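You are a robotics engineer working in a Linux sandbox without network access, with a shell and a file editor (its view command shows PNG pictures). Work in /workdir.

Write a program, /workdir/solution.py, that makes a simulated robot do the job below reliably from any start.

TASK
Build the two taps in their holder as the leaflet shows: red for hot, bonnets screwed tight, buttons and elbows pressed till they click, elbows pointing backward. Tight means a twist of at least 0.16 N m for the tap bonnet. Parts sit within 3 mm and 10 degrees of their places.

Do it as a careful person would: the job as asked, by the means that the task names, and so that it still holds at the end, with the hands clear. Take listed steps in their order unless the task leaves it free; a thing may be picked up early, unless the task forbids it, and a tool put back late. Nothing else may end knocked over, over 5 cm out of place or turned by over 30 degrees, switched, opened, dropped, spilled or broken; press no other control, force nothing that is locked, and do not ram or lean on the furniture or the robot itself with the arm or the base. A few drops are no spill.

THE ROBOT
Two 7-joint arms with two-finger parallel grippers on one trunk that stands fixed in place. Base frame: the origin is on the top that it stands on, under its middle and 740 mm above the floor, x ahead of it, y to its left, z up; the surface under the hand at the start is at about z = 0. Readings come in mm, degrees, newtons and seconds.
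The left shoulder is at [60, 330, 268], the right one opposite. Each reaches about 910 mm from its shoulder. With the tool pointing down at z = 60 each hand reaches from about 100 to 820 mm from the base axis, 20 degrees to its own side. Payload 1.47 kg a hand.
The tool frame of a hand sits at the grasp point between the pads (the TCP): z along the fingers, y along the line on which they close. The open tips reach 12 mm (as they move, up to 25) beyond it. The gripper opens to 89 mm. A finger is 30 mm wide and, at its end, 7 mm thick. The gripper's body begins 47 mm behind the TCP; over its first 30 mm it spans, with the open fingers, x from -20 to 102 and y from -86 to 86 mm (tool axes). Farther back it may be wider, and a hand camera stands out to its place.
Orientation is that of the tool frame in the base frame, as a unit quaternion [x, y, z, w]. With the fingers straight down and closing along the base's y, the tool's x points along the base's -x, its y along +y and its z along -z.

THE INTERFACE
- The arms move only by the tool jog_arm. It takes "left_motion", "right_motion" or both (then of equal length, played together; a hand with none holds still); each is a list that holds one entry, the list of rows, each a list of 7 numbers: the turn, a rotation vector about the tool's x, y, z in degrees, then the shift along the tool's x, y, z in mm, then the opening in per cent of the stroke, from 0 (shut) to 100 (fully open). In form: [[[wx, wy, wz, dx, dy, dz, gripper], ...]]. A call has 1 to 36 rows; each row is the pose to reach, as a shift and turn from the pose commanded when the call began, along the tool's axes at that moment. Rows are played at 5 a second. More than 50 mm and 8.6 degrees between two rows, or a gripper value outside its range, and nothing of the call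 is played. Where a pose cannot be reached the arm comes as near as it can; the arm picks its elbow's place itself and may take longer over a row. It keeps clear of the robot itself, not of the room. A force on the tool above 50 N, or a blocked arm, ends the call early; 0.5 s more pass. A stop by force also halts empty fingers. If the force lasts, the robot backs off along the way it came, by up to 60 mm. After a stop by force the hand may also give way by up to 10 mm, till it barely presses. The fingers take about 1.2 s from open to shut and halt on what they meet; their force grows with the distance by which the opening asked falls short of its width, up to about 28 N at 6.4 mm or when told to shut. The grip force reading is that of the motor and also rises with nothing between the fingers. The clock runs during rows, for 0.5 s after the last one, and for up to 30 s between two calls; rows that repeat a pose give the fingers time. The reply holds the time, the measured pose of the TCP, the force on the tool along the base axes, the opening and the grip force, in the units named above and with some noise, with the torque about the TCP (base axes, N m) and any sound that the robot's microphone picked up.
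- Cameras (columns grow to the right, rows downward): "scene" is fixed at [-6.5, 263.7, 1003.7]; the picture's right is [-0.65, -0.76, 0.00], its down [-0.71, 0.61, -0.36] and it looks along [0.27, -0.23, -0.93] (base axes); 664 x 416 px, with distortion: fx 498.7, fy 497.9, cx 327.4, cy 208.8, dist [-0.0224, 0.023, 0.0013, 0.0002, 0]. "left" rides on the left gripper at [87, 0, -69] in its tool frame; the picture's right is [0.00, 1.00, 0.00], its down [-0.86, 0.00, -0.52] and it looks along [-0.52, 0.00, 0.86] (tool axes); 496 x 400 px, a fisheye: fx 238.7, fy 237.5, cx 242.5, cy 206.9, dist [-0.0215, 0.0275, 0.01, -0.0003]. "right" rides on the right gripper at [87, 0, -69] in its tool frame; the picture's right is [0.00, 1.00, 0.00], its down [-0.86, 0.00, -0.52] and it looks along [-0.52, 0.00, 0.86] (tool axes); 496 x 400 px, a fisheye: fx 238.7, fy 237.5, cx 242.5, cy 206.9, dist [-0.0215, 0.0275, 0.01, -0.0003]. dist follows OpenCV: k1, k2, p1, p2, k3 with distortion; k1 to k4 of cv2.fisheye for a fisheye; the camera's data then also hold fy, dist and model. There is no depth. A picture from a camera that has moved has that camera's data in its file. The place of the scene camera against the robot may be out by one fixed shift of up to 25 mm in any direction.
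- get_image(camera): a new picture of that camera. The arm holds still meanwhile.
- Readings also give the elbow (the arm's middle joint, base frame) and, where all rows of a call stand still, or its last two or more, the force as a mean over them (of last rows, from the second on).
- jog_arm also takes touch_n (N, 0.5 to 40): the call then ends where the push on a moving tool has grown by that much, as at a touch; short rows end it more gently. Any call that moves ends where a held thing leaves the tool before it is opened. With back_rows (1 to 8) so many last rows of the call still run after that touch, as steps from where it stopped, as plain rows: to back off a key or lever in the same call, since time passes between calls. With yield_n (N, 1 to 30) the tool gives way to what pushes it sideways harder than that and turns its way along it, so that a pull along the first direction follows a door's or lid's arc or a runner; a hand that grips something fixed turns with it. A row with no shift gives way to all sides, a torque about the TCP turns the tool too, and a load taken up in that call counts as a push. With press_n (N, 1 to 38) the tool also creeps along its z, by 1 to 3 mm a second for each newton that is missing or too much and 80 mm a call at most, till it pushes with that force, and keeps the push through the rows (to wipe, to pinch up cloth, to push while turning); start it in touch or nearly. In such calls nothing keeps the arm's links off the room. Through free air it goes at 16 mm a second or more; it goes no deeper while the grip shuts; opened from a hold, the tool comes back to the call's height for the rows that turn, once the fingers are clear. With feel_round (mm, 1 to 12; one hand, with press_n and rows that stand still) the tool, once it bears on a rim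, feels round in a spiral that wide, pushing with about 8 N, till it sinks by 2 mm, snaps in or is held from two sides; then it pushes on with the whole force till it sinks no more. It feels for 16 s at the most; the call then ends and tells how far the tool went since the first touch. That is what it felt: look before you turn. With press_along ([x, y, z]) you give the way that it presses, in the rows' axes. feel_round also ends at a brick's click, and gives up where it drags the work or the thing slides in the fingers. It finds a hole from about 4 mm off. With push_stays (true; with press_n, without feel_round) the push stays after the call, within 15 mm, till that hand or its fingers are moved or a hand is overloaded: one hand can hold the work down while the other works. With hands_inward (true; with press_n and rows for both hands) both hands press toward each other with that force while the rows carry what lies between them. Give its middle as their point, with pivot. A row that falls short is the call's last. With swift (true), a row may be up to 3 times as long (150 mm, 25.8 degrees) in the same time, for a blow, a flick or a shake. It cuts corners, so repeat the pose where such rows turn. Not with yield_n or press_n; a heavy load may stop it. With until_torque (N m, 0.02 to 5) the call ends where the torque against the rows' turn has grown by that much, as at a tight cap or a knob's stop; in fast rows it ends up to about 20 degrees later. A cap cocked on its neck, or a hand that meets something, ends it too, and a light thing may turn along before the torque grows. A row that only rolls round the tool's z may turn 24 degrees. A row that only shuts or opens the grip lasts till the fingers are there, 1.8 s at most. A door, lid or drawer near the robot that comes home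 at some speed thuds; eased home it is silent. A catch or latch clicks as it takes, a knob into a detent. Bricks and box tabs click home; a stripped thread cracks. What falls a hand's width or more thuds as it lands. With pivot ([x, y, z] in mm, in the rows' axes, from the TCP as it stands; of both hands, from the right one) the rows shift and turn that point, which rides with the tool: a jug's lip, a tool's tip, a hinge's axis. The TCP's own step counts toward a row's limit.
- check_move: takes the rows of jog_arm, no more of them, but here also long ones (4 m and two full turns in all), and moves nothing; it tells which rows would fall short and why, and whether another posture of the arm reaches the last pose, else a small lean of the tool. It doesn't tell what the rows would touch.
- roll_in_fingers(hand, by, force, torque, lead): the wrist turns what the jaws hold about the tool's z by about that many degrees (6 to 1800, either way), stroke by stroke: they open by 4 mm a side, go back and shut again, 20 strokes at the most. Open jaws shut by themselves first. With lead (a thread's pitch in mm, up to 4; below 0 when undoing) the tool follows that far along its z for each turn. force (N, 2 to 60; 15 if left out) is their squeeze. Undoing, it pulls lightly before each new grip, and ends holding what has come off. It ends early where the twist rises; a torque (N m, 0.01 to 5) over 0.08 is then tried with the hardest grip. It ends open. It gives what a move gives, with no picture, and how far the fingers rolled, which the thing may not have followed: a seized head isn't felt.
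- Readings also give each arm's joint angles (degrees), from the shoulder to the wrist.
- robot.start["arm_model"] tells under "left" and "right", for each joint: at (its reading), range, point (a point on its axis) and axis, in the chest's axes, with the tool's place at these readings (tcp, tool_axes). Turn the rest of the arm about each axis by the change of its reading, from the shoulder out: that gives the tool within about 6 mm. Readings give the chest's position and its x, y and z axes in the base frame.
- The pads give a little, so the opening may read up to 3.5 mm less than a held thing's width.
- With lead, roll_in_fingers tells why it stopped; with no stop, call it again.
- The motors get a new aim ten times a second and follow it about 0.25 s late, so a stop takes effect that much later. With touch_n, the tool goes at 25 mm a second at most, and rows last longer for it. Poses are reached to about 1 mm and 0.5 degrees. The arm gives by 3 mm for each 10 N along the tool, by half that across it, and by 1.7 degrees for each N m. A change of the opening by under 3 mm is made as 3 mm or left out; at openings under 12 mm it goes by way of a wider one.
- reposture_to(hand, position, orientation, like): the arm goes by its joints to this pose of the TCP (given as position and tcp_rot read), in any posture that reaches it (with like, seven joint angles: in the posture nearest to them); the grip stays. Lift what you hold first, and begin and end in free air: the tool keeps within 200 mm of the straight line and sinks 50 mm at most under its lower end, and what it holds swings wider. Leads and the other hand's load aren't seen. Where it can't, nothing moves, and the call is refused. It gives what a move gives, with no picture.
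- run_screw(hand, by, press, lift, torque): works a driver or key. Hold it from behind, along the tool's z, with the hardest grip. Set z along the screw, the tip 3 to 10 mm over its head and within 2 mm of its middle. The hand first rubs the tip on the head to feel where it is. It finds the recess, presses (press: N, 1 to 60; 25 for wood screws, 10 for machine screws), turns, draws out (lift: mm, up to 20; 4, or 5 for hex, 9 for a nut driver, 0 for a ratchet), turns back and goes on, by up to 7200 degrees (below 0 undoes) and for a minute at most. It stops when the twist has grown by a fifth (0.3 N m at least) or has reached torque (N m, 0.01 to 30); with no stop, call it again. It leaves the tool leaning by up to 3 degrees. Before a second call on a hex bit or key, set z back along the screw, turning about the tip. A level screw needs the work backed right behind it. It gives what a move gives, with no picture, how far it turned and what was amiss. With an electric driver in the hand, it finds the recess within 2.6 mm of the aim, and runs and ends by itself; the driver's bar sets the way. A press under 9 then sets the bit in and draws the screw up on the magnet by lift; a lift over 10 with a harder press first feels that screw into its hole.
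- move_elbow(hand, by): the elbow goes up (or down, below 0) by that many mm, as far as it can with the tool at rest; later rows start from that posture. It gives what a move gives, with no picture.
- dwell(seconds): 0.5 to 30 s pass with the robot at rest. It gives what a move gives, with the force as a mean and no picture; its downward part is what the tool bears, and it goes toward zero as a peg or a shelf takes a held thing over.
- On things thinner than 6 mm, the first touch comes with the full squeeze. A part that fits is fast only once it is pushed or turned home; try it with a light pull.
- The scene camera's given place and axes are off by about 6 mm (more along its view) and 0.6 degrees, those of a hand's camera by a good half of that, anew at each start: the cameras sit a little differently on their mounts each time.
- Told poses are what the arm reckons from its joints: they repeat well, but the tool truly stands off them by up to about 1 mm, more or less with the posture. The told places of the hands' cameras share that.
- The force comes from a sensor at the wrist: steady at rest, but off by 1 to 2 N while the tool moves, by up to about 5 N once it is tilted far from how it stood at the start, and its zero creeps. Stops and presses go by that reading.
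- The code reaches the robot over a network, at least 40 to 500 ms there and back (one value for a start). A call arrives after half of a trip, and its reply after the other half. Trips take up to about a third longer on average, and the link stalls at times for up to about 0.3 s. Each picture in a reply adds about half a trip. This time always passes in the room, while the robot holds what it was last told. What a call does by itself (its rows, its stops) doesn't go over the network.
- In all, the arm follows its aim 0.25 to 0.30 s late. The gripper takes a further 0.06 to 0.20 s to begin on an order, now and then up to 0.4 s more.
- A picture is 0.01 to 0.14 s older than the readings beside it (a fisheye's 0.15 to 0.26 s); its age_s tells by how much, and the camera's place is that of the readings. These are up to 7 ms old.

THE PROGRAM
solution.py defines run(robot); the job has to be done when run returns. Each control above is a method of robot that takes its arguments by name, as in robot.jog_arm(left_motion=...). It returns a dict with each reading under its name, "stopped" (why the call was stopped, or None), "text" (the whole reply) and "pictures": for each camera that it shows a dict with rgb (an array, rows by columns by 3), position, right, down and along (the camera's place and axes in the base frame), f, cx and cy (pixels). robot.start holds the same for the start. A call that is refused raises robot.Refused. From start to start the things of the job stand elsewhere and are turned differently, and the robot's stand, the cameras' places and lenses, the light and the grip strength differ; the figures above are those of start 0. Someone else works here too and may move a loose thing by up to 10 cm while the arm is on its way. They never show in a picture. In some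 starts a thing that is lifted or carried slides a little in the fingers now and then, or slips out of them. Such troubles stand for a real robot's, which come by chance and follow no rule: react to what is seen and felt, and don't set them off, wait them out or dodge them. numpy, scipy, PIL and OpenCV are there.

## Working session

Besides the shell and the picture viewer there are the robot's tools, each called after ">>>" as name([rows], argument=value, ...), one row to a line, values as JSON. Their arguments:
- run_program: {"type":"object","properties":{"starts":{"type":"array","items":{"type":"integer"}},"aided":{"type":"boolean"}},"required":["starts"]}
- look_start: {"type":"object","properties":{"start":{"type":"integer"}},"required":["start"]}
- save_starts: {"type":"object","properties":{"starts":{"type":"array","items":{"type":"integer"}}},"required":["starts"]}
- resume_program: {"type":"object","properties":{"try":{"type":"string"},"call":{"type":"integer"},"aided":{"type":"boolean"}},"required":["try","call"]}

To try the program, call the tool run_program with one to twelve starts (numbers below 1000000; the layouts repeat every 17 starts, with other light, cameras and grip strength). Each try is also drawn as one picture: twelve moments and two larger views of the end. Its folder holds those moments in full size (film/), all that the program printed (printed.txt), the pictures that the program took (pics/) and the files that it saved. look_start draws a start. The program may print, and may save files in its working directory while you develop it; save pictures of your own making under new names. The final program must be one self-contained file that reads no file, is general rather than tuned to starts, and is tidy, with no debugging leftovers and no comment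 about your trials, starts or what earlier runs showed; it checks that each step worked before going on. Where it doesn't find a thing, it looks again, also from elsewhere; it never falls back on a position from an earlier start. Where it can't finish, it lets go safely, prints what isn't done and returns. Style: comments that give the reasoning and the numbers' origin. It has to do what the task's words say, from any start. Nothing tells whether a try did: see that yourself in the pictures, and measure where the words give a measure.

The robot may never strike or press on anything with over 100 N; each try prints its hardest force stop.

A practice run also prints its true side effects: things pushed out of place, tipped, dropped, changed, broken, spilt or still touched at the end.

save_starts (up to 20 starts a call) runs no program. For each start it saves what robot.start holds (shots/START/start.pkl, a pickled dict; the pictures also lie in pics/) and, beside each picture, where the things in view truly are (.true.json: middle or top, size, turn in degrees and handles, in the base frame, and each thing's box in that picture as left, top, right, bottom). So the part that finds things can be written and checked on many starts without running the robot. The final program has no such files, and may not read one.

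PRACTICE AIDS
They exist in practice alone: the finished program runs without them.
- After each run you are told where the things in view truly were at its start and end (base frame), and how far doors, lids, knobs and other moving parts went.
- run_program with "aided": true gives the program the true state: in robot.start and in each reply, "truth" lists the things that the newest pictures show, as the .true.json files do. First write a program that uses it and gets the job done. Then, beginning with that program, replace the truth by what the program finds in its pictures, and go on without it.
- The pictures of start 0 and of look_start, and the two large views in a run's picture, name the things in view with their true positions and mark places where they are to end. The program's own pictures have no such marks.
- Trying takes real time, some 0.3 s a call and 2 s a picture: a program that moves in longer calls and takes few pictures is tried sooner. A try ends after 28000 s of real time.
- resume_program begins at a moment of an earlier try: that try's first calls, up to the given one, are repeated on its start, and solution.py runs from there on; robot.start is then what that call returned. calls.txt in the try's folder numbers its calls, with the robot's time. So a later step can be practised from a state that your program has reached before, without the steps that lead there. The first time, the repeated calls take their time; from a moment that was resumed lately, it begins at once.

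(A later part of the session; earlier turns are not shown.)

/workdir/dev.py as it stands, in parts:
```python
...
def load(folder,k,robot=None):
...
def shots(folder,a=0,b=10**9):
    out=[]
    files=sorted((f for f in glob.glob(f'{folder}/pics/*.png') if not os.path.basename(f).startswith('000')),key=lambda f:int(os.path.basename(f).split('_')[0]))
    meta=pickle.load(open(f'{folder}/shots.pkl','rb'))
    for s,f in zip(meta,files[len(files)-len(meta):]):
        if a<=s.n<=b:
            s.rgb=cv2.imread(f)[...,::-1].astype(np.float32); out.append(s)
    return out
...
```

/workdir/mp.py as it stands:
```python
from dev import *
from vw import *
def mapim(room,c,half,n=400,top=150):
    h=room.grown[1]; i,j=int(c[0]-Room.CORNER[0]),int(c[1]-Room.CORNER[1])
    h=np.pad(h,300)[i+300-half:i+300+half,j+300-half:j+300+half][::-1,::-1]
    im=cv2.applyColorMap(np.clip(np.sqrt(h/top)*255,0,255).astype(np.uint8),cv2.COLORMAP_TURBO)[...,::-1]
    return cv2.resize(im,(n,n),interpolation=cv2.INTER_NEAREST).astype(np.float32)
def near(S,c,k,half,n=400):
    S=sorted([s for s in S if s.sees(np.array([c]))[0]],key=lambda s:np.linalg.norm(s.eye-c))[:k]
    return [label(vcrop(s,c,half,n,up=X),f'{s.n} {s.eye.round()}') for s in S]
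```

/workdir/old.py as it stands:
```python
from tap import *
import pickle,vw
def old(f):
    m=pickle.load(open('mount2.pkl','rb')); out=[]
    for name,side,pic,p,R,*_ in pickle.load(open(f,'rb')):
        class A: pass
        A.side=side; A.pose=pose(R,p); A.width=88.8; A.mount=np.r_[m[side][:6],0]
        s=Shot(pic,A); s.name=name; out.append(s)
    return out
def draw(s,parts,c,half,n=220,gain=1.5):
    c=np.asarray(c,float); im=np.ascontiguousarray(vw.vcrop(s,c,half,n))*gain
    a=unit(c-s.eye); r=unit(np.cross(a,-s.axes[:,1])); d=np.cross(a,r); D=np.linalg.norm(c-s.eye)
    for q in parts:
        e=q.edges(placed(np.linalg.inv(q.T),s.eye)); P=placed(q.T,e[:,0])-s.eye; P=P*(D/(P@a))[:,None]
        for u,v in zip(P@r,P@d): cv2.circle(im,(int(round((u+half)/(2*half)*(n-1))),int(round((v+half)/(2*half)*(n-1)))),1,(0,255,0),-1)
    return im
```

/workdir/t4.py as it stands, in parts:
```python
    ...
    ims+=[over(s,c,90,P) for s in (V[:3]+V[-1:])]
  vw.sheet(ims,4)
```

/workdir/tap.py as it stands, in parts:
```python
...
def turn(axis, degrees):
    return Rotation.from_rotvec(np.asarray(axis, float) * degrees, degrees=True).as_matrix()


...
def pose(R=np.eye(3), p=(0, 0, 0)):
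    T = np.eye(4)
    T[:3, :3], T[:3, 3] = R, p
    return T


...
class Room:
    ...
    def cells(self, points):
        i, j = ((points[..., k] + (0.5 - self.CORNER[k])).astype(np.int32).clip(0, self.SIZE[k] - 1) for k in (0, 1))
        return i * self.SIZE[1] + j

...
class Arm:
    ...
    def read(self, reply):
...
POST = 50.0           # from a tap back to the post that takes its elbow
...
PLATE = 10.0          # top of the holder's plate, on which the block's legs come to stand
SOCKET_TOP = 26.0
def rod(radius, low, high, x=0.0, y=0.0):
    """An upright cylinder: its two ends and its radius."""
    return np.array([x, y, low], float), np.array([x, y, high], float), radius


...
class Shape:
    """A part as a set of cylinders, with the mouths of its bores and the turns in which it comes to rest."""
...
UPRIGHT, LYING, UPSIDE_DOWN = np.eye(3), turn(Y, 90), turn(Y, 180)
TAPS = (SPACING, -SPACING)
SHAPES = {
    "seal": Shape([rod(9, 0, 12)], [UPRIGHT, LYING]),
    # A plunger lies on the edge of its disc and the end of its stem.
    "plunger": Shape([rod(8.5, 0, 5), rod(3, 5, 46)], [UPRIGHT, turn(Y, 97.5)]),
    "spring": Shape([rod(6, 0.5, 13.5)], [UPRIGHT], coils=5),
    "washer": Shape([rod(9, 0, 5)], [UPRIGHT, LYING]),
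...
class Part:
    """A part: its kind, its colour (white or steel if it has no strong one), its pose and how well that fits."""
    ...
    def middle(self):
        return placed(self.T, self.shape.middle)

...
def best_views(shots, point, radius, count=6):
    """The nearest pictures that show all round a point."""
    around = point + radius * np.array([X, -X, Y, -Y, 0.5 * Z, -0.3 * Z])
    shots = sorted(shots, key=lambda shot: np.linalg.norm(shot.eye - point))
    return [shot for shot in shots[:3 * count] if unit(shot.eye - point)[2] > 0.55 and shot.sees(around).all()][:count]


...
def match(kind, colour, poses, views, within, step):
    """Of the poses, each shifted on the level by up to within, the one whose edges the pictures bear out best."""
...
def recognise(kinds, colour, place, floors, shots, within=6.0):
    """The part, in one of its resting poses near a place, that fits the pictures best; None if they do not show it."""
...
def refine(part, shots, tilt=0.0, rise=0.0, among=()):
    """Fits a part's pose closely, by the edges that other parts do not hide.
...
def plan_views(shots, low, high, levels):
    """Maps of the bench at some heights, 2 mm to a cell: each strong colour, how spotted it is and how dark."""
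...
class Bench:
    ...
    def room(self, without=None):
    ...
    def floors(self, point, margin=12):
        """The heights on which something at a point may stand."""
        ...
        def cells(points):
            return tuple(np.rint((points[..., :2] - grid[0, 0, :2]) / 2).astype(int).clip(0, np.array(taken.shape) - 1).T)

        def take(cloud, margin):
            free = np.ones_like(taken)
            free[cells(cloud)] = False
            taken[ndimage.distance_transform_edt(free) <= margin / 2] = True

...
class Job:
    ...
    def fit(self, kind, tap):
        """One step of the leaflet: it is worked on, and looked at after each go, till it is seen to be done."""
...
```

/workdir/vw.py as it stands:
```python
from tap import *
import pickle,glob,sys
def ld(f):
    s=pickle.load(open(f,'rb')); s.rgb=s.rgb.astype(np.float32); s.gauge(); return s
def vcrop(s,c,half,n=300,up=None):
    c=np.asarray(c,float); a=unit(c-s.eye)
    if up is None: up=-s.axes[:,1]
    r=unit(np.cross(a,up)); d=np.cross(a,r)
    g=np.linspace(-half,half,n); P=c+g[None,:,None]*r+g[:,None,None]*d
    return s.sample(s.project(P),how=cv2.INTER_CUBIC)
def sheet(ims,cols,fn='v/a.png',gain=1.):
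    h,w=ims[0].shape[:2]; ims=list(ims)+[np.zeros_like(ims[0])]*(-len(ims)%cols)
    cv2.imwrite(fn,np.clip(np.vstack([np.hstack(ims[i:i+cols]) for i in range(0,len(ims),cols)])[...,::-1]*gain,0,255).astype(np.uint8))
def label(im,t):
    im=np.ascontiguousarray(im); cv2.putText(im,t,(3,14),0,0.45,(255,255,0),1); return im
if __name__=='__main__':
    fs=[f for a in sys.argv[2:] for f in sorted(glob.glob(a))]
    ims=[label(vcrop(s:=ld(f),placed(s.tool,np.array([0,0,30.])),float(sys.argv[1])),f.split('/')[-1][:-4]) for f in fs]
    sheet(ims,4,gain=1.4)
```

View /workdir/v/a.png

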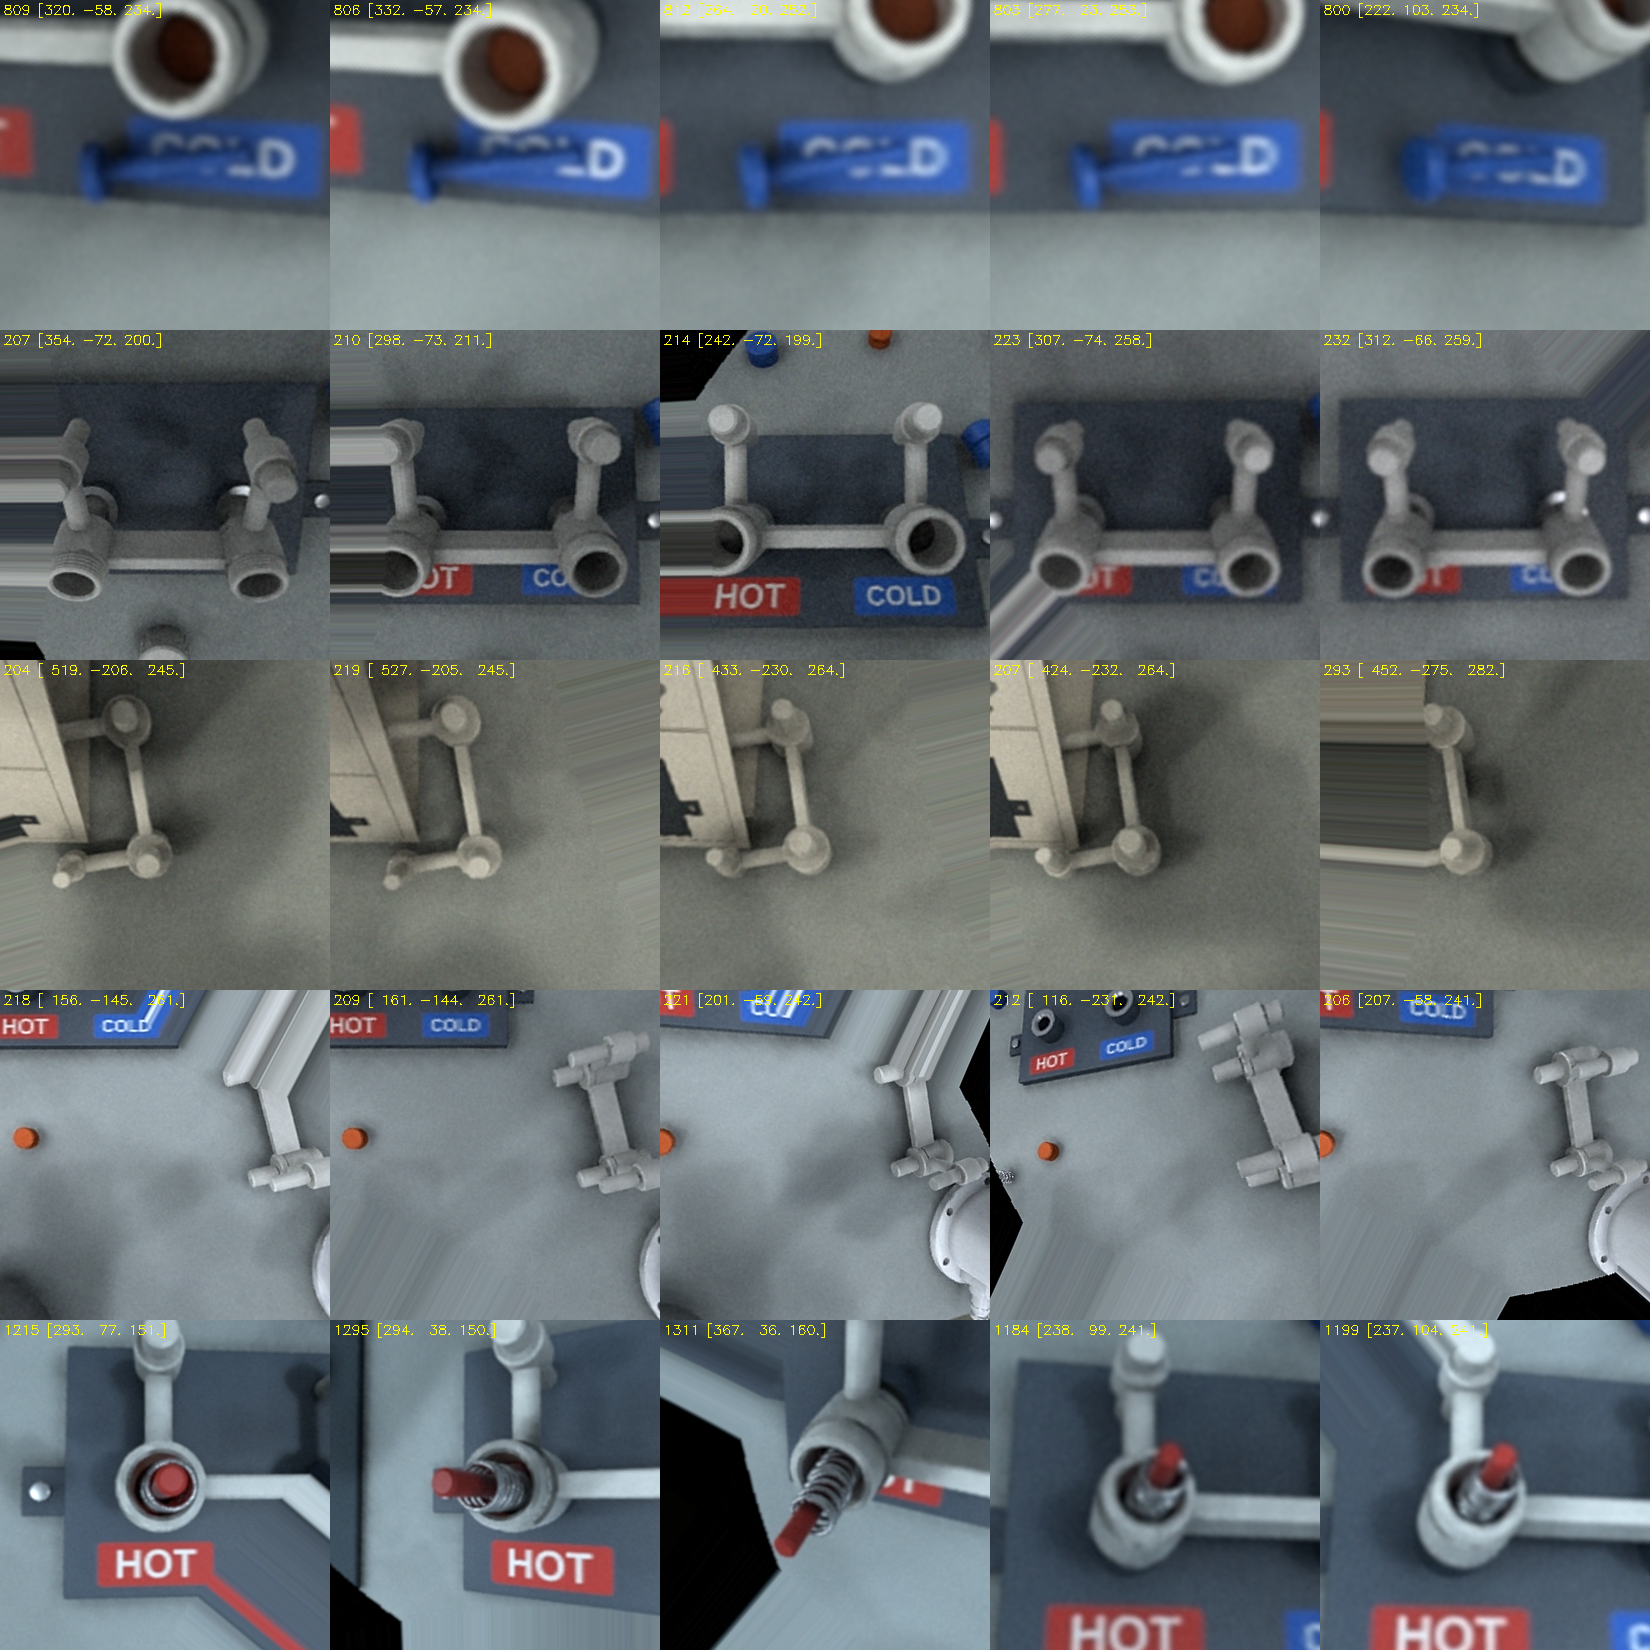

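```bash
cd /workdir; cat src/65_grasp.py; grep -n -A18 "x, agree = adjust(place" src/60_finding.py
```

```text
# ---------------------------------------------------------------- choosing a grip

# The stretch of its axis on which the pads take a part, and its width there. The block goes by its web.
GRIPS = {"block": (26, 42, 8), "seal": (0.5, 11.5, 18), "plunger": (8, 45, 6), "spring": (0, 14, 13), "washer": (0, 5, 18),
         "bonnet": (2, 22, 34.5), "button": (0.5, 13.5, 24), "elbow": (0.5, 13, 21)}
# Heights of a part's lower end over the holder's foot: where it enters or is entered, where it comes to rest
# by its weight, and the highest at which it is guided well enough to be let go.
SEATS = {"block": (26, 10, 12), "seal": (66, 38, 61.5), "plunger": (66, 50, 58), "spring": (96, 55, 84),
         "washer": (96, 69.5, 84), "bonnet": (77, 64, 66.5), "button": (96, 89, 91), "elbow": (60, 51.5, 56)}
TWO_ENDED = ("seal", "spring", "washer")   # these go in either way up


class Grip:
    """A way to hold a part: its pose in the tool frame, its width there and the opening that the fingers need round it."""

    def __init__(self, part, held, width, spare, worth):
        self.part, self.held, self.worth = part, held, worth
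        self.width, self.open = width, width + spare

    @property
    def pick(self):
        return self.tool_for(self.part.T)

    def tool_for(self, T):
        """Where the tool stands when the part has the pose, or the poses, T."""
        return T @ np.linalg.inv(self.held)


def leaning(T):
    return np.degrees(np.arccos(np.clip(-T[..., 2, 2], -1, 1)))


def pad_spots(width):
    """Places on the pads, and a little beyond their edges, where the middle of a grip may lie."""
    return np.array([(x, 0, reach(width) - z) for x in np.arange(-18, 18.1, 1) for z in np.arange(-6, 15.1, 0.5)])


def finger_headrooms(fingers, R, origin, spots, room):
    """Headrooms of the fingers with the origin on each spot. Raising the hand only adds to them, so few need looking up."""
    level, shifts = unit(np.cross(R[:, 1], Z)), -spots @ R.T
    used, which = np.unique(np.rint(shifts @ level), return_inverse=True)
    return room.headrooms(fingers @ R.T + origin + used[:, None, None] * level)[which] + shifts[:, 2:]


def finger_room(fingers, R, origin, spots, room):
    """From 0 to 2, how much room the fingers have beside and under them; far below 0 where it is too little."""
    rooms = finger_headrooms(fingers, R, origin, spots, room)
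    margin = room.widest(rooms, 1.2)
    return np.where(margin >= 2, np.minimum(margin, 8) / 8 + np.minimum(rooms[:, 1], 3) / 3, -np.inf)


def in_the_way(cloud, spots, width, spare):
    """For each spot, whether something of the part, given about the grip's middle, stands out where the fingers come."""
    wide = cloud[(np.abs(cloud[:, 1]) > width / 2 + 1) & (np.abs(cloud[:, 1]) < width / 2 + spare / 2 + 15)]
    wide = np.unique(np.rint(wide * (1, 0, 1)), axis=0) + spots[:, None]
    return ((np.abs(wide[..., 0]) < PAD + 2) & (wide[..., 2] < reach(width) + 2)).any(1)


def best_spots(worth, spots, spare):
    """The best spot. In a tight place the pads' corners are offered too, which put the hand off to either side."""
    sides = (-1, 0, 1) if spare < 10 else (0,)
    return [k for k in {np.argmax(np.where(worth > 0, worth + 0.12 * side * spots[:, 0], -np.inf)) for side in sides} if worth[k] > 0]


def grips(part, seat, room, leans, spare):
    """Ways to hold a part that leave the fingers room both where it lies and at its seat.

    The fingers close square to the part's axis, from any side and with any lean. A lying part is
    taken by a corner of the pads and goes in with the hand leaning the other way. With no seat,
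    the part is only to be moved on the bench.
    """
    low, high, width = GRIPS[part.kind]
    _, rest, highest = SEATS[part.kind]
    tip, middle, grid = reach(width), (low + high) / 2 * Z, pad_spots(width)
    fingers, shut = finger_points(width, width + spare), finger_points(width)
    stretch = np.arange(low + 0.125, high, 0.25) - middle[2]
    yaws = (90, -90) if part.kind == "block" else heading(part.T[2, :3]) + np.arange(0, 360, 15)
    found = []
    for lean in leans:
        axes = [R for R in (tool_axes(yaw, lean) for yaw in yaws)
                if leaning(part.T[:3, :3] @ R) < 62 and abs(part.T[2, :3] @ R[:, 1]) < 0.2]
        if not axes:
            continue
        on_pad = grid[:, None] + stretch[:, None] * axes[0][2]
        overlap = 0.25 * ((np.abs(on_pad[..., 0]) < PAD - 0.5) & (on_pad[..., 2] < tip)).sum(1)
        hold = 3 * np.minimum(overlap / min(high - low - 1, 14), 1) ** 0.5 - np.abs(grid[:, 0]) / 30
        # How low the part gets at its seat before the fingers meet something, from the best side.
        lowest = rest if seat is None else np.min([
            0.5 - finger_headrooms(shut, seat[:3, :3] @ tool_axes(yaw, lean), seat[:3, 3] + middle, grid, room)[:, 0]
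            for yaw in range(0, 360, 45)], 0)
        hold -= 0.7 * np.clip((lowest - rest) / (highest - rest), 0, 1) ** 6
        good = (overlap >= min(3.9, 0.55 * (high - low))) & (lowest <= highest)
        spots, hold = grid[good], hold[good]
        for R in axes if good.any() else ():
            blocked = in_the_way((part.shape.cloud - middle) @ R, spots, width, spare)
            worth = hold + finger_room(fingers, part.T[:3, :3] @ R, placed(part.T, middle), spots, room) - 9 * blocked
            slant = (leaning(part.T[:3, :3] @ R) if seat is None else abs(lean)) / 90
            found += [Grip(part, pose(R.T, spots[k] - middle @ R), width, spare, worth[k] - slant - slant ** 2)
                      for k in best_spots(worth, spots, spare)]
    return found


def outer_grips(part, room, spare):
    """More ways to hold a part just to move it: by the outermost points of it or of one piece, wherever those face each other."""
    found, pieces = [], part.shape.pieces if 1 < len(part.shape.pieces) < 4 else []
    for piece, yaw in itertools.product([part.shape.cloud, *pieces], heading(part.T[:3, 2]) + np.arange(0, 360, 15)):
        cloud, closing = placed(part.T, piece), tool_axes(yaw)[:, 1]
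        along = cloud @ closing
        width, sides = np.ptp(along), [cloud[np.abs(along - end) < 1.2] for end in (along.min(), along.max())]
        middle = (sides[0].mean(0) + sides[1].mean(0)) / 2
        # The pads' friction is 0.4; the line from contact to contact stays within that.
        if width > 60 or unit(sides[1].mean(0) - middle) @ closing < 0.955:
            continue
        spots, fingers = pad_spots(width), finger_points(width, width + spare)
        for lean in range(-30, 61, 10):
            R = tool_axes(yaw, lean)
            on_pad = [(side[::len(side) // 40 + 1] - middle) @ R + spots[:, None] for side in sides]
            share = np.min([((np.abs(side[..., 0]) < PAD - 1) & (side[..., 2] < reach(width) - 1)).mean(1) for side in on_pad], 0)
            share *= ~in_the_way((part.cloud - middle) @ R, spots, width, spare)
            worth = np.where(share > 0.35, 2.5 * share ** 0.5 + finger_room(fingers, R, middle, spots, room), 0)
            for k in best_spots(worth, spots, spare):
                held = np.linalg.inv(pose(R, middle - R @ spots[k])) @ part.T
                found.append(Grip(part, held, width, spare, worth[k] - abs(lean) / 90 - (lean / 90) ** 2))
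    return found


def merits(arm, poses, width, room):
    """For tool poses: a merit for the hand's room and the arm's posture, and the posture. Cramped ones are a last resort."""
    margin = room.elbowroom(placed(poses, hand_points(width)), 4)
    q, merit = np.zeros((len(poses), 7)), np.full(len(poses), -np.inf)
    fits = margin >= 3
    if fits.any():
        # The hand also has to get there, from behind and from above.
        off = standing_off(poses[fits])
        q[fits], merit[fits] = arm.postures(poses[fits], room, off, pose(p=50 * Z) @ off)
    return np.where(merit > CRAMPED, merit + np.minimum(margin, 25) / 25 - (merit < 0) * (2 - 8 * merit.clip(-1)), -np.inf), q


def release_heights(grip, seats, room):
    """For each way of turning the part on its seat, the lowest that it gets before the fingers meet something."""
    tools = grip.tool_for(seats)
    fingers = np.r_[finger_points(grip.width, grip.open), finger_points(grip.open) - STANDOFF / 2 * Z]
    return np.maximum(SEATS[grip.part.kind][1], 0.5 - room.headroom(placed(tools, fingers), 1))


def best_seating(arm, grip, seat, room, q_from, slack=0.0):
    """The best turn of the held part on its seat, as (worth, the part's pose when it is let go); None if there is none."""
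    kind = grip.part.kind
    _, rest, highest = SEATS[kind]
    spins = np.array([0] if kind == "block" else range(-180, 180, 15))
    seats = np.array([seat @ pose(turn(Z, spin)) for spin in spins])
    heights = release_heights(grip, seats, room)
    seats[:, 2, 3] += heights
    seats, spins, heights = (array[heights <= highest + slack] for array in (seats, spins, heights))
    if not len(seats):
        return None
    merit, q = merits(arm, grip.tool_for(seats), grip.open, room)
    # An elbow that is set on askew has to be turned afterwards.
    worth = merit - (heights - rest) / (highest - rest) - np.abs(q[:, 6] - q_from[6]) / 400 - (kind == "elbow") * (spins != 0) * 0.7
    return (worth.max(), seats[worth.argmax()]) if np.isfinite(worth.max()) else None


def picks(part, seat, arms, bench, like=None):
    """Lists of ways to pick a part up, as (worth, arm, grip, posture), the best first.

    A grip straight along the part's axis is the surest, so those come first; last come ways in which the
    fingers open less. With like, the hand's turn stays near that one.
    """
    room, whole, ways_up = bench.room(without=part), bench.room(), [part]
    if part.kind in TWO_ENDED and part.T[2, 2] < 0.7:
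        ways_up.append(part.end_for_end())
    leans = range(-150, 151, 10) if seat is None else range(-90, 91, 10)
    for leans, spare in (((0,), 14), (leans, 14), (leans, 8)):
        ways, choices = [grip for way_up in ways_up for grip in grips(way_up, seat, room, leans, spare)], []
        if seat is None and len(leans) > 1:
            ways += outer_grips(part, room, spare)
        for width in {round(grip.open) for grip in ways}:
            alike = [grip for grip in ways if round(grip.open) == width]
            poses = np.array([grip.pick for grip in alike])
            clear = whole.elbowroom(placed(standing_off(poses), np.r_[finger_points(width), hand_points(width)]), 2) >= 1
            for arm in arms:
                merit, q = merits(arm, poses, width, room)
                merit -= np.linalg.norm(poses[:, :2, 3] - arm.foot[:2], axis=1) / 1000 + 0.5 * (spare < 10)
                if like is not None:
                    merit -= np.linalg.norm(rotvec(like.T @ poses[:, :3, :3]), axis=1) / 200
                choices += [(grip.worth + merit[k], arm, grip, q[k]) for k, grip in enumerate(alike) if clear[k] and np.isfinite(merit[k])]
        yield sorted(choices, key=lambda choice: -choice[0])


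class Plan:
    """Which arm takes a part, how, and to which pose on the bench if it cannot go straight to its seat."""

    def __init__(self, worth=-np.inf, arm=None, grip=None, stop=None):
        self.worth, self.arm, self.grip, self.stop = worth, arm, grip, stop


def direct(part, seat, arms, bench, like=None):
    """The best way to take a part straight to its seat. An easy one is worth about 8, a bare one 3."""
    room, best = bench.room(without=part), Plan()
    for choices, enough in zip(picks(part, seat, arms, bench, like), (6.5, 4.5, 0)):
        tried = set()
        for worth, arm, grip, q in choices:
            # For a round part the seat looks the same from each side, so one grip of each lean tells for all.
            sort = arm.side, round(grip.held[0, 2], 1), 0 if part.shape.round else round(grip.held[1, 0], 1)
            if sort not in tried and worth + 2 > best.worth:
                tried.add(sort)
                seating = best_seating(arm, grip, seat, room, q)
                if seating and worth + seating[0] > best.worth:
                    best = Plan(worth + seating[0], arm, grip)
        if best.worth > enough:
            break
    return best


def on_bench(grip, R):
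    """The held part's pose when the tool, turned as R, brings it down over the origin, and how far it has left to fall."""
    T = pose(R) @ grip.held
    cloud = placed(T, grip.part.shape.cloud)
    fall = max(cloud[:, 2].min() - (finger_points(grip.width, grip.open) @ R[2]).min() + 1, 0)
    return shifted(T, -np.r_[cloud.mean(0)[:2], cloud[:, 2].min() - fall]), fall


def relay(part, seat, arms, bench, like=None):
    """The best way to move a part to a clearing, turned so that it can be taken to its seat from there.

    A part that stands on its head is laid on its side by swinging the hand from one lean to the other.
    """
    room, best, choices = bench.room(without=part), Plan(), []
    swings = (90, -90) if part.T[2, 2] < -0.7 and part.kind not in TWO_ENDED else (0,)
    for worth, arm, grip, _ in itertools.chain(*picks(part, None, arms, bench, like)):
        for R in (grip.pick[:3, :3] @ turn(Y, swing) for swing in swings):
            T, fall = on_bench(grip, R)
            if leaning(R) < 62 and fall < 16:
                choices.append((worth - fall / 10, arm, grip, T, fall))
    choices = sorted(choices, key=lambda choice: -choice[0])[:30]
    for place in bench.clearings(room)[:4] if choices else ():
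        for yaw in range(0, 360, 45):
            shift = pose(turn(Z, yaw), place)
            poses = shift @ np.array([grip.tool_for(T) for _, _, grip, T, _ in choices])
            merit = {arm: merits(arm, poses, 40, room)[0] for arm in {choice[1] for choice in choices}}
            first, arm, grip, T, fall = max(((worth + merit[arm][k] - abs(wrap(yaw)) / 400, arm, *rest)
                                             for k, (worth, arm, *rest) in enumerate(choices)), key=lambda choice: choice[0])
            if first > best.worth:
                second = direct(Part(part.kind, part.colour, shifted(shift @ T, -fall * Z)), seat, arms, bench).worth
                # The worse of the two moves counts most.
                worth = 0.8 * min(first, second) + 0.2 * max(first, second)
                if worth > best.worth:
                    best = Plan(worth, arm, grip, shift @ T)
        if best.worth > 5.5:
            break
    return best


def plan(part, seat, arms, bench, like=None):
    """The straight way, unless it is poor and a stop on the way is plainly better."""
    best = direct(part, seat, arms, bench, like)
    if best.worth < 4.5:
        other = relay(part, seat, arms, bench, like)
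        best = other if other.worth > best.worth + 1 else best
    return best
149:    x, agree = adjust(place, lambda eye: part.edges(eye, among), np.array([5, 5, rise, tilt, tilt, 15]) + 0.001, shots, (3, 2, 2))
150-    return Part(part.kind, part.colour, place(x, None), agree)
151-
152-
153-def settle(part, shots):
154-    """A loose part's pose, closely. It lies as it would on a level unless it plainly leans on an edge."""
155-    free = part
156-    for _ in range(2):
157-        free = refine(free, shots, tilt=10, rise=3)
158-    leaning = np.linalg.norm(rotvec(free.T[:3, :3] @ part.T[:3, :3].T)[:2]) > 8
159-    level = refine(part, shots, rise=0.5)
160-    part = free if leaning and free.score > level.score + 0.05 else level
161-    return part.end_for_end() if part.kind == "button" and hole_below(part, shots) < 0 else part
162-
163-
164-def hole_below(button, shots):
165-    """Above 0 if the dark hole that takes the stem is in the button's lower end, as far as either end shows."""
166-    proof = 0.0
167-    for shot, (height, out) in itertools.product(shots, ((0, -1), (button.shape.height, 1))):
```

```bash
cd /workdir; cp -r src src_bak9
cat > tb.py <<'E'
from mp import *
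from old import draw
import time
body=[rod(14.3, 18, 44), rod(12.5, 44, 56)]
SHAPES['fallen']=Shape(body+[rod(6,0,18)],[UPRIGHT,turn(Y,25),LYING,turn(Y,173)],[((0,0,56),9.65,1)])
def block_at(chamber, shots):
    views = best_views(shots, chamber.middle, 60, 4) or best_views(shots, chamber.middle, 20, 4)
    part = chamber; spin=0
    poses = np.array([chamber.T @ pose(turn(Z, s)) @ pose(p=y * Y) for s in range(0,360,6) for y in TAPS])
    part=max((match("block", "white", half, views, 2.4, 1.2) for half in np.array_split(poses, 8)), key=lambda fit: fit[1])[0]
    return part
ims=[]
for s,a,b,c in((346,215,236,(297,-70,0)),(345,196,219,(428,-230,0)),(353,198,221,(158,-144,0)),(353,168,186,None),(346,168,186,None)):
    n,job=load(f'runs/044_start{s}',0); B=job.bench
    if c is None: c=[p for p in B.loose if p.kind=='block'][0].middle
    S=shots(f'runs/044_start{s}',a,b); c=np.array(c,float)
    t=time.time()
    grid,maps=plan_views(S,c[:2]-200,c[:2]+200,(7,20,56))
    seen=maps['seen']>.2; inner=ndimage.binary_erosion(seen,iterations=8)
    P=[]
    for level in (1,2):
        sp=maps['spots'][level]; top=(sp==ndimage.maximum_filter(sp,7))&(sp>2.5)&inner
        P+=list(grid[top][np.argsort(-sp[top])][:20])
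    ch=[recognise(['fallen'],'white',p,B.floors(p)+[SOCKET_TOP]*(PLATE in B.floors(p)),S,15) for p in P]
    ch=sorted((p for p in ch if p is not None),key=lambda p:-p.score)
    print(s,len(S),len(P),round(time.time()-t),[(p.middle.round(),round(float(p.score),2),round(np.degrees(np.arccos(p.T[2,2])))) for p in ch[:6]])
    bl=[]
    for p in ch[:6]:
        q=block_at(p,S); r=q
        for _ in range(2): r=refine(r,best_views(S,r.middle,20),tilt=10,rise=3)
        bl.append(r); print('   ',q.middle,round(float(q.score),2),'->',r.middle,round(float(r.score),2),r.T[2,:3].round(2).tolist())
    r=max(bl,key=lambda p:p.score)
    ims+=[draw(v,[r],r.middle,85,300) for v in best_views(S,r.middle,20,1)]
sheet(ims,5)
E
python3 tb.py
```

```text
346 6 15 16 [(array([ 284., -113.,   60.]), 0.4, 25), (array([189., -70.,  34.]), 0.39, 25), (array([279., -25.,  60.]), 0.39, 25), (array([ 271., -119.,   44.]), 0.38, 25), (array([280., -23.,  60.]), 0.38, 25), (array([ 272., -119.,   44.]), 0.38, 25)]
    [293.7 -70.6  65.3] 0.46 -> [295.4 -70.5  59.5] 0.54 [0.39, -0.0, 0.92]
    [227.7 -72.1  15.6] 0.17 -> [227.3 -72.1  13.9] 0.21 [-0.09, 0.45, 0.89]
    [247.7 -52.7  46.2] 0.17 -> [248.1 -53.3  46.3] 0.17 [-0.29, 0.19, 0.94]
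    [259.1 -75.7  34.7] 0.24 -> [259.7 -75.5  33.7] 0.21 [-0.35, -0.12, 0.93]
    [247.3 -52.3  46.2] 0.17 -> [245.6 -52.6  45.2] 0.18 [-0.39, 0.19, 0.9]
    [259.9 -76.1  34.7] 0.24 -> [260.5 -75.9  34.7] 0.22 [-0.34, -0.15, 0.93]
345 6 40 17 [(array([ 472., -219.,   23.]), 0.47, 173), (array([ 294., -193.,   34.]), 0.44, 25), (array([ 292., -194.,   34.]), 0.37, 25), (array([614., -39.,  34.]), 0.35, 25), (array([ 469., -219.,   34.]), 0.32, 0), (array([ 490., -194.,   34.]), 0.29, 25)]
    [ 511.1 -201.3   27.8] 0.21 -> [ 510.4 -201.1   26.9] 0.43 [-0.05, 0.13, -0.99]
    [ 251.4 -203.9   47.8] 0.14 -> [ 254.6 -203.3   48.8] 0.17 [-0.25, -0.42, 0.87]
    [ 251.8 -203.9   47.8] 0.14 -> [ 254.  -202.7   47.2] 0.18 [-0.23, -0.44, 0.87]
    [642.5 -72.1  26.5] 0.19 -> [642.8 -71.2  24.8] 0.31 [-0.37, -0.05, 0.93]
    [ 509.8 -200.5   34.5] 0.25 -> [ 509.6 -201.5   34.6] 0.36 [0.04, -0.03, 1.0]
    [ 531.4 -181.3   17.6] 0.16 -> [ 530.1 -181.4   19.6] 0.29 [0.05, 0.41, 0.91]
353 6 40 34 [(array([283., -45.,  44.]), 0.39, 25), (array([342.,  42.,  34.]), 0.37, 25), (array([286., -36.,  44.]), 0.36, 25), (array([ 290., -110.,   44.]), 0.36, 25), (array([ 290., -111.,   44.]), 0.35, 25), (array([ 290., -109.,   44.]), 0.34, 25)]
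    [319.4 -66.4  56.4] 0.13 -> [316.7 -68.4  59.4] 0.17 [-0.18, 0.38, 0.91]
    [334.4   2.7  21.2] 0.32 -> [335.9   4.1  19.9] 0.28 [0.21, 0.35, 0.91]
    [278.1 -74.3  30.2] 0.25 -> [278.9 -73.7  31.2] 0.37 [-0.44, -0.29, 0.85]
    [263.7 -80.4  27.8] 0.2 -> [262.4 -79.5  25.4] 0.31 [-0.29, 0.26, 0.92]
    [262.9 -80.   27.8] 0.2 -> [262.6 -79.2  24.5] 0.31 [-0.28, 0.27, 0.92]
    [262.9 -80.   27.8] 0.2 -> [262.6 -79.2  24.5] 0.31 [-0.28, 0.27, 0.92]
353 4 39 16 [(array([ 166., -202.,   34.]), 0.7, 0), (array([ 166., -202.,   34.]), 0.7, 0), (array([ 167., -200.,   34.]), 0.7, 0), (array([ 166., -200.,   34.]), 0.7, 0), (array([ 168., -200.,   34.]), 0.69, 0), (array([ 166., -200.,   34.]), 0.69, 0)]
    [ 120.7 -203.5   34.5] 0.46 -> [ 122.  -203.4   33.9] 0.75 [-0.01, -0.0, 1.0]
    [ 120.7 -203.5   34.5] 0.46 -> [ 122.  -203.4   33.9] 0.75 [-0.01, -0.0, 1.0]
    [ 121.5 -203.5   34.5] 0.46 -> [ 122.  -203.4   33.9] 0.75 [-0.01, -0.0, 1.0]
    [ 120.7 -203.5   34.5] 0.46 -> [ 122.  -203.4   33.9] 0.75 [-0.01, -0.0, 1.0]
    [ 121.5 -203.5   34.5] 0.47 -> [ 122.  -203.4   33.9] 0.75 [-0.01, -0.0, 1.0]
    [ 120.7 -203.1   34.5] 0.45 -> [ 122.  -203.4   33.9] 0.75 [-0.01, -0.0, 1.0]
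346 4 27 12 [(array([ 264., -267.,   34.]), 0.63, 0), (array([ 264., -267.,   34.]), 0.63, 0), (array([ 264., -266.,   34.]), 0.62, 0), (array([ 264., -268.,   34.]), 0.62, 0), (array([ 265., -268.,   34.]), 0.62, 0), (array([ 191., -311.,   34.]), 0.55, 0)]
    [ 234.2 -300.1   34.5] 0.52 -> [ 234.1 -300.5   34.2] 0.73 [0.0, -0.0, 1.0]
    [ 234.6 -300.9   34.5] 0.52 -> [ 234.1 -300.5   34.2] 0.73 [0.0, -0.0, 1.0]
    [ 235.  -300.9   34.5] 0.5 -> [ 234.1 -300.5   34.2] 0.73 [0.0, -0.0, 1.0]
    [ 235.  -300.1   34.5] 0.51 -> [ 234.1 -300.5   34.2] 0.73 [0.0, -0.0, 1.0]
    [ 235.  -300.5   34.5] 0.51 -> [ 234.1 -300.5   34.2] 0.73 [0.0, -0.0, 1.0]
    [ 233.8 -299.7   34.5] 0.49 -> [ 234.1 -300.5   34.2] 0.73 [0.0, -0.0, 1.0]
```

View /workdir/v/a.png

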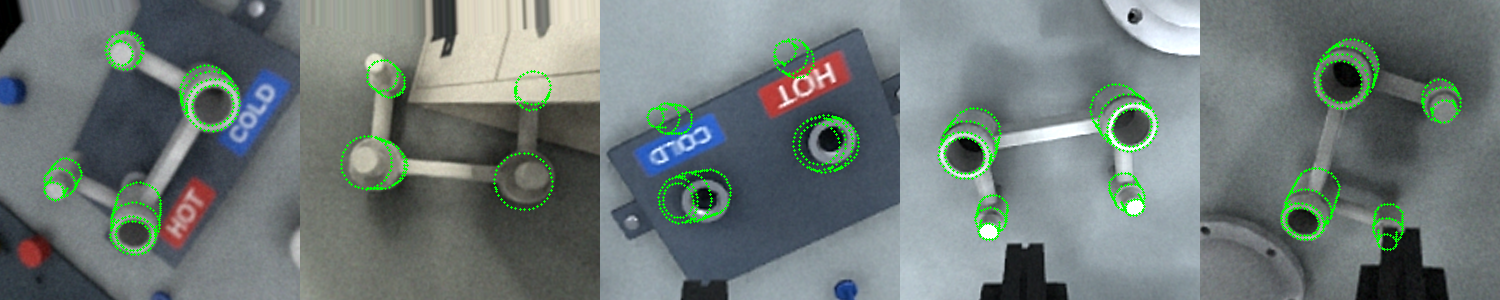

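```bash
cd /workdir; cat > tb.py <<'E'
from mp import *
from old import draw
import time
rods=[p for y in TAPS for p in (rod(6,0,18,0,y),rod(14.3,18,44,0,y),rod(12.5,44,56,0,y),rod(9,24,39,POST,y),rod(5.5,39,50,POST,y),rod(4,0,24,POST,y),(np.array([14,y,32.]),np.array([41,y,32.]),5))]
rods+=[(np.array([0,-28,z]),np.array([0,28,z]),4) for z in (26.,38.)]
SHAPES['whole']=Shape(rods,[UPRIGHT,turn(Y,-24),turn(Y,-90),turn(Y,173)],[((0,y,56),9.65,1) for y in TAPS])
ims=[]
for s,a,b,c in((346,215,236,(297,-70,0)),(345,196,219,(428,-230,0)),(353,198,221,(158,-144,0)),(353,222,331,(200,-200,0)),(346,168,186,None)):
    n,job=load(f'runs/044_start{s}',0); B=job.bench
    if c is None: c=[p for p in B.loose if p.kind=='block'][0].middle
    S=shots(f'runs/044_start{s}',a,b); c=np.array(c,float)
    t=time.time()
    grid,maps=plan_views(S,c[:2]-200,c[:2]+200,(7,20,56))
    seen=maps['seen']>.2; inner=ndimage.binary_erosion(seen,iterations=8)
    B.loose=[p for p in B.loose if p.kind!='block']
    free=(B.room().grown[8].take(B.room().cells(grid))<=PLATE)&seen
    sp=ndimage.gaussian_filter(maps['spots'][1:].min(0)*free,14)
    top=(sp==ndimage.maximum_filter(sp,15))&(sp>.5)&inner
    P=grid[top][np.argsort(-sp[top])][:5]; print(s,len(S),P[:,:2].tolist(),np.sort(sp[top])[::-1][:5])
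    bl=[]
    for p in P:
        views=best_views(S,p+30*Z,50,3) or best_views(S,p+30*Z,20,3)
        if not views: continue
        fl=B.floors(p,0)+[18]*(PLATE in B.floors(p))
        poses=np.array([pose(turn(Z,yaw),(*p[:2],f))@rest for f in fl for rest in SHAPES['whole'].rests for yaw in range(0,360,5)])
        q=max((match('whole','white',h,views,24,2) for h in np.array_split(poses,len(poses)//12)),key=lambda f:f[0].score)[0]
        r=Part('block','white',q.T)
        for _ in range(2): r=refine(r,best_views(S,r.middle,20) or views,tilt=10,rise=3)
        bl.append(r); print('   ',q.middle,round(float(q.score),2),'->',r.middle,round(float(r.score),2),r.T[2,:3].round(2).tolist(),round(time.time()-t))
    r=max(bl,key=lambda p:p.score); r=Part('whole','white',r.T)
    ims+=[draw(v,[r],r.middle,85,300) for v in best_views(S,r.middle,20,1)]
sheet(ims,5)
E
python3 tb.py
```

```text
346 6 [] []Traceback (most recent call last):
  File "/workdir/tb.py", line 30, in <module>
    r=max(bl,key=lambda p:p.score); r=Part('whole','white',r.T)
ValueError: max() iterable argument is empty
```

View /workdir/v/a.png

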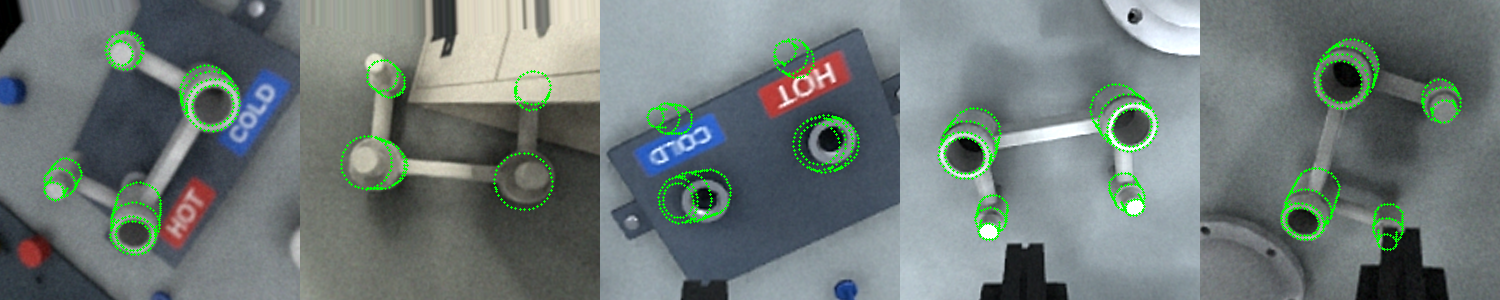

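```bash
cd /workdir; python3 - <<'E'
s=open('tb.py').read()
s=s.replace("<=PLATE)&seen","<=PLATE+3)&seen").replace("(sp>.5)","(sp>.2)")
s=s.replace("    bl=[]\n","    bl=[]; ims+=[cv2.resize(np.dstack([m[::-1,::-1]]*3).astype(np.float32),(300,300)) for m in (maps['spots'][1]*40,maps['spots'][2]*40,sp*100)]\n")
s=s.replace("sheet(ims,5)","sheet(ims,4)").replace(",(346,168,186,None)","").replace("[:5]","[:3]")
open('tb.py','w').write(s)
E
python3 tb.py
```

```text
346 6 [[271.0, -118.0], [269.0, -40.0], [401.0, 84.0]] [0.6 0.6 0.3]
    [269.  -98.   38.3] 0.13 -> [267.4 -97.4  32.2] 0.26 [1.0, -0.01, -0.01] 17
    [277.  -64.   46.3] 0.1 -> [276.4 -64.1  46. ] 0.24 [1.0, 0.03, -0.05] 35
    [387.   78.   44.1] 0.11 -> [388.   77.4  43.6] 0.13 [0.38, -0.01, 0.93] 44
345 6 [[486.0, -220.0], [322.0, -66.0], [330.0, -222.0]] [0.7 0.7 0.3]
    [ 510.  -228.    32.8] 0.16 -> [ 512.5 -225.5   30.8] 0.28 [0.01, 0.03, 1.0] 9
    [346.  -62.   32.8] 0.14 -> [345.4 -60.3  30. ] 0.25 [0.03, -0.02, 1.0] 12
    [ 346.  -202.    32.8] 0.08 -> [ 344.5 -201.7   33.1] 0.07 [0.04, 0.06, 1.0] 21
353 6 [[150.0, -238.0], [214.0, -218.0], [260.0, -32.0]] [1.  1.  0.9]
    [ 174.  -238.    22.9] 0.08 -> [ 175.6 -238.3   22.4] 0.21 [-0.11, 0.04, -0.99] 9
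    [ 190.  -226.    22.9] 0.11 -> [ 189.8 -225.8   21.3] 0.26 [-0.07, -0.06, -1.0] 18
    [252.  -40.   48.1] 0.12 -> [249.8 -40.3  49.8] 0.13 [0.42, 0.0, 0.91] 35
353 34 [[158.0, -250.0], [212.0, -230.0], [288.0, -158.0]] [1.5 1.4 0.8]
    [ 180.  -238.    28.3] 0.14 -> [ 184.  -237.4   27.2] 0.42 [1.0, -0.02, -0.01] 10
    [ 188.  -236.    28.3] 0.21 -> [ 186.9 -236.8   26.5] 0.66 [1.0, 0.0, 0.0] 18
    [ 308.  -142.    28.3] 0.13 -> [ 308.7 -142.4   27. ] 0.24 [0.99, -0.03, -0.1] 34
```

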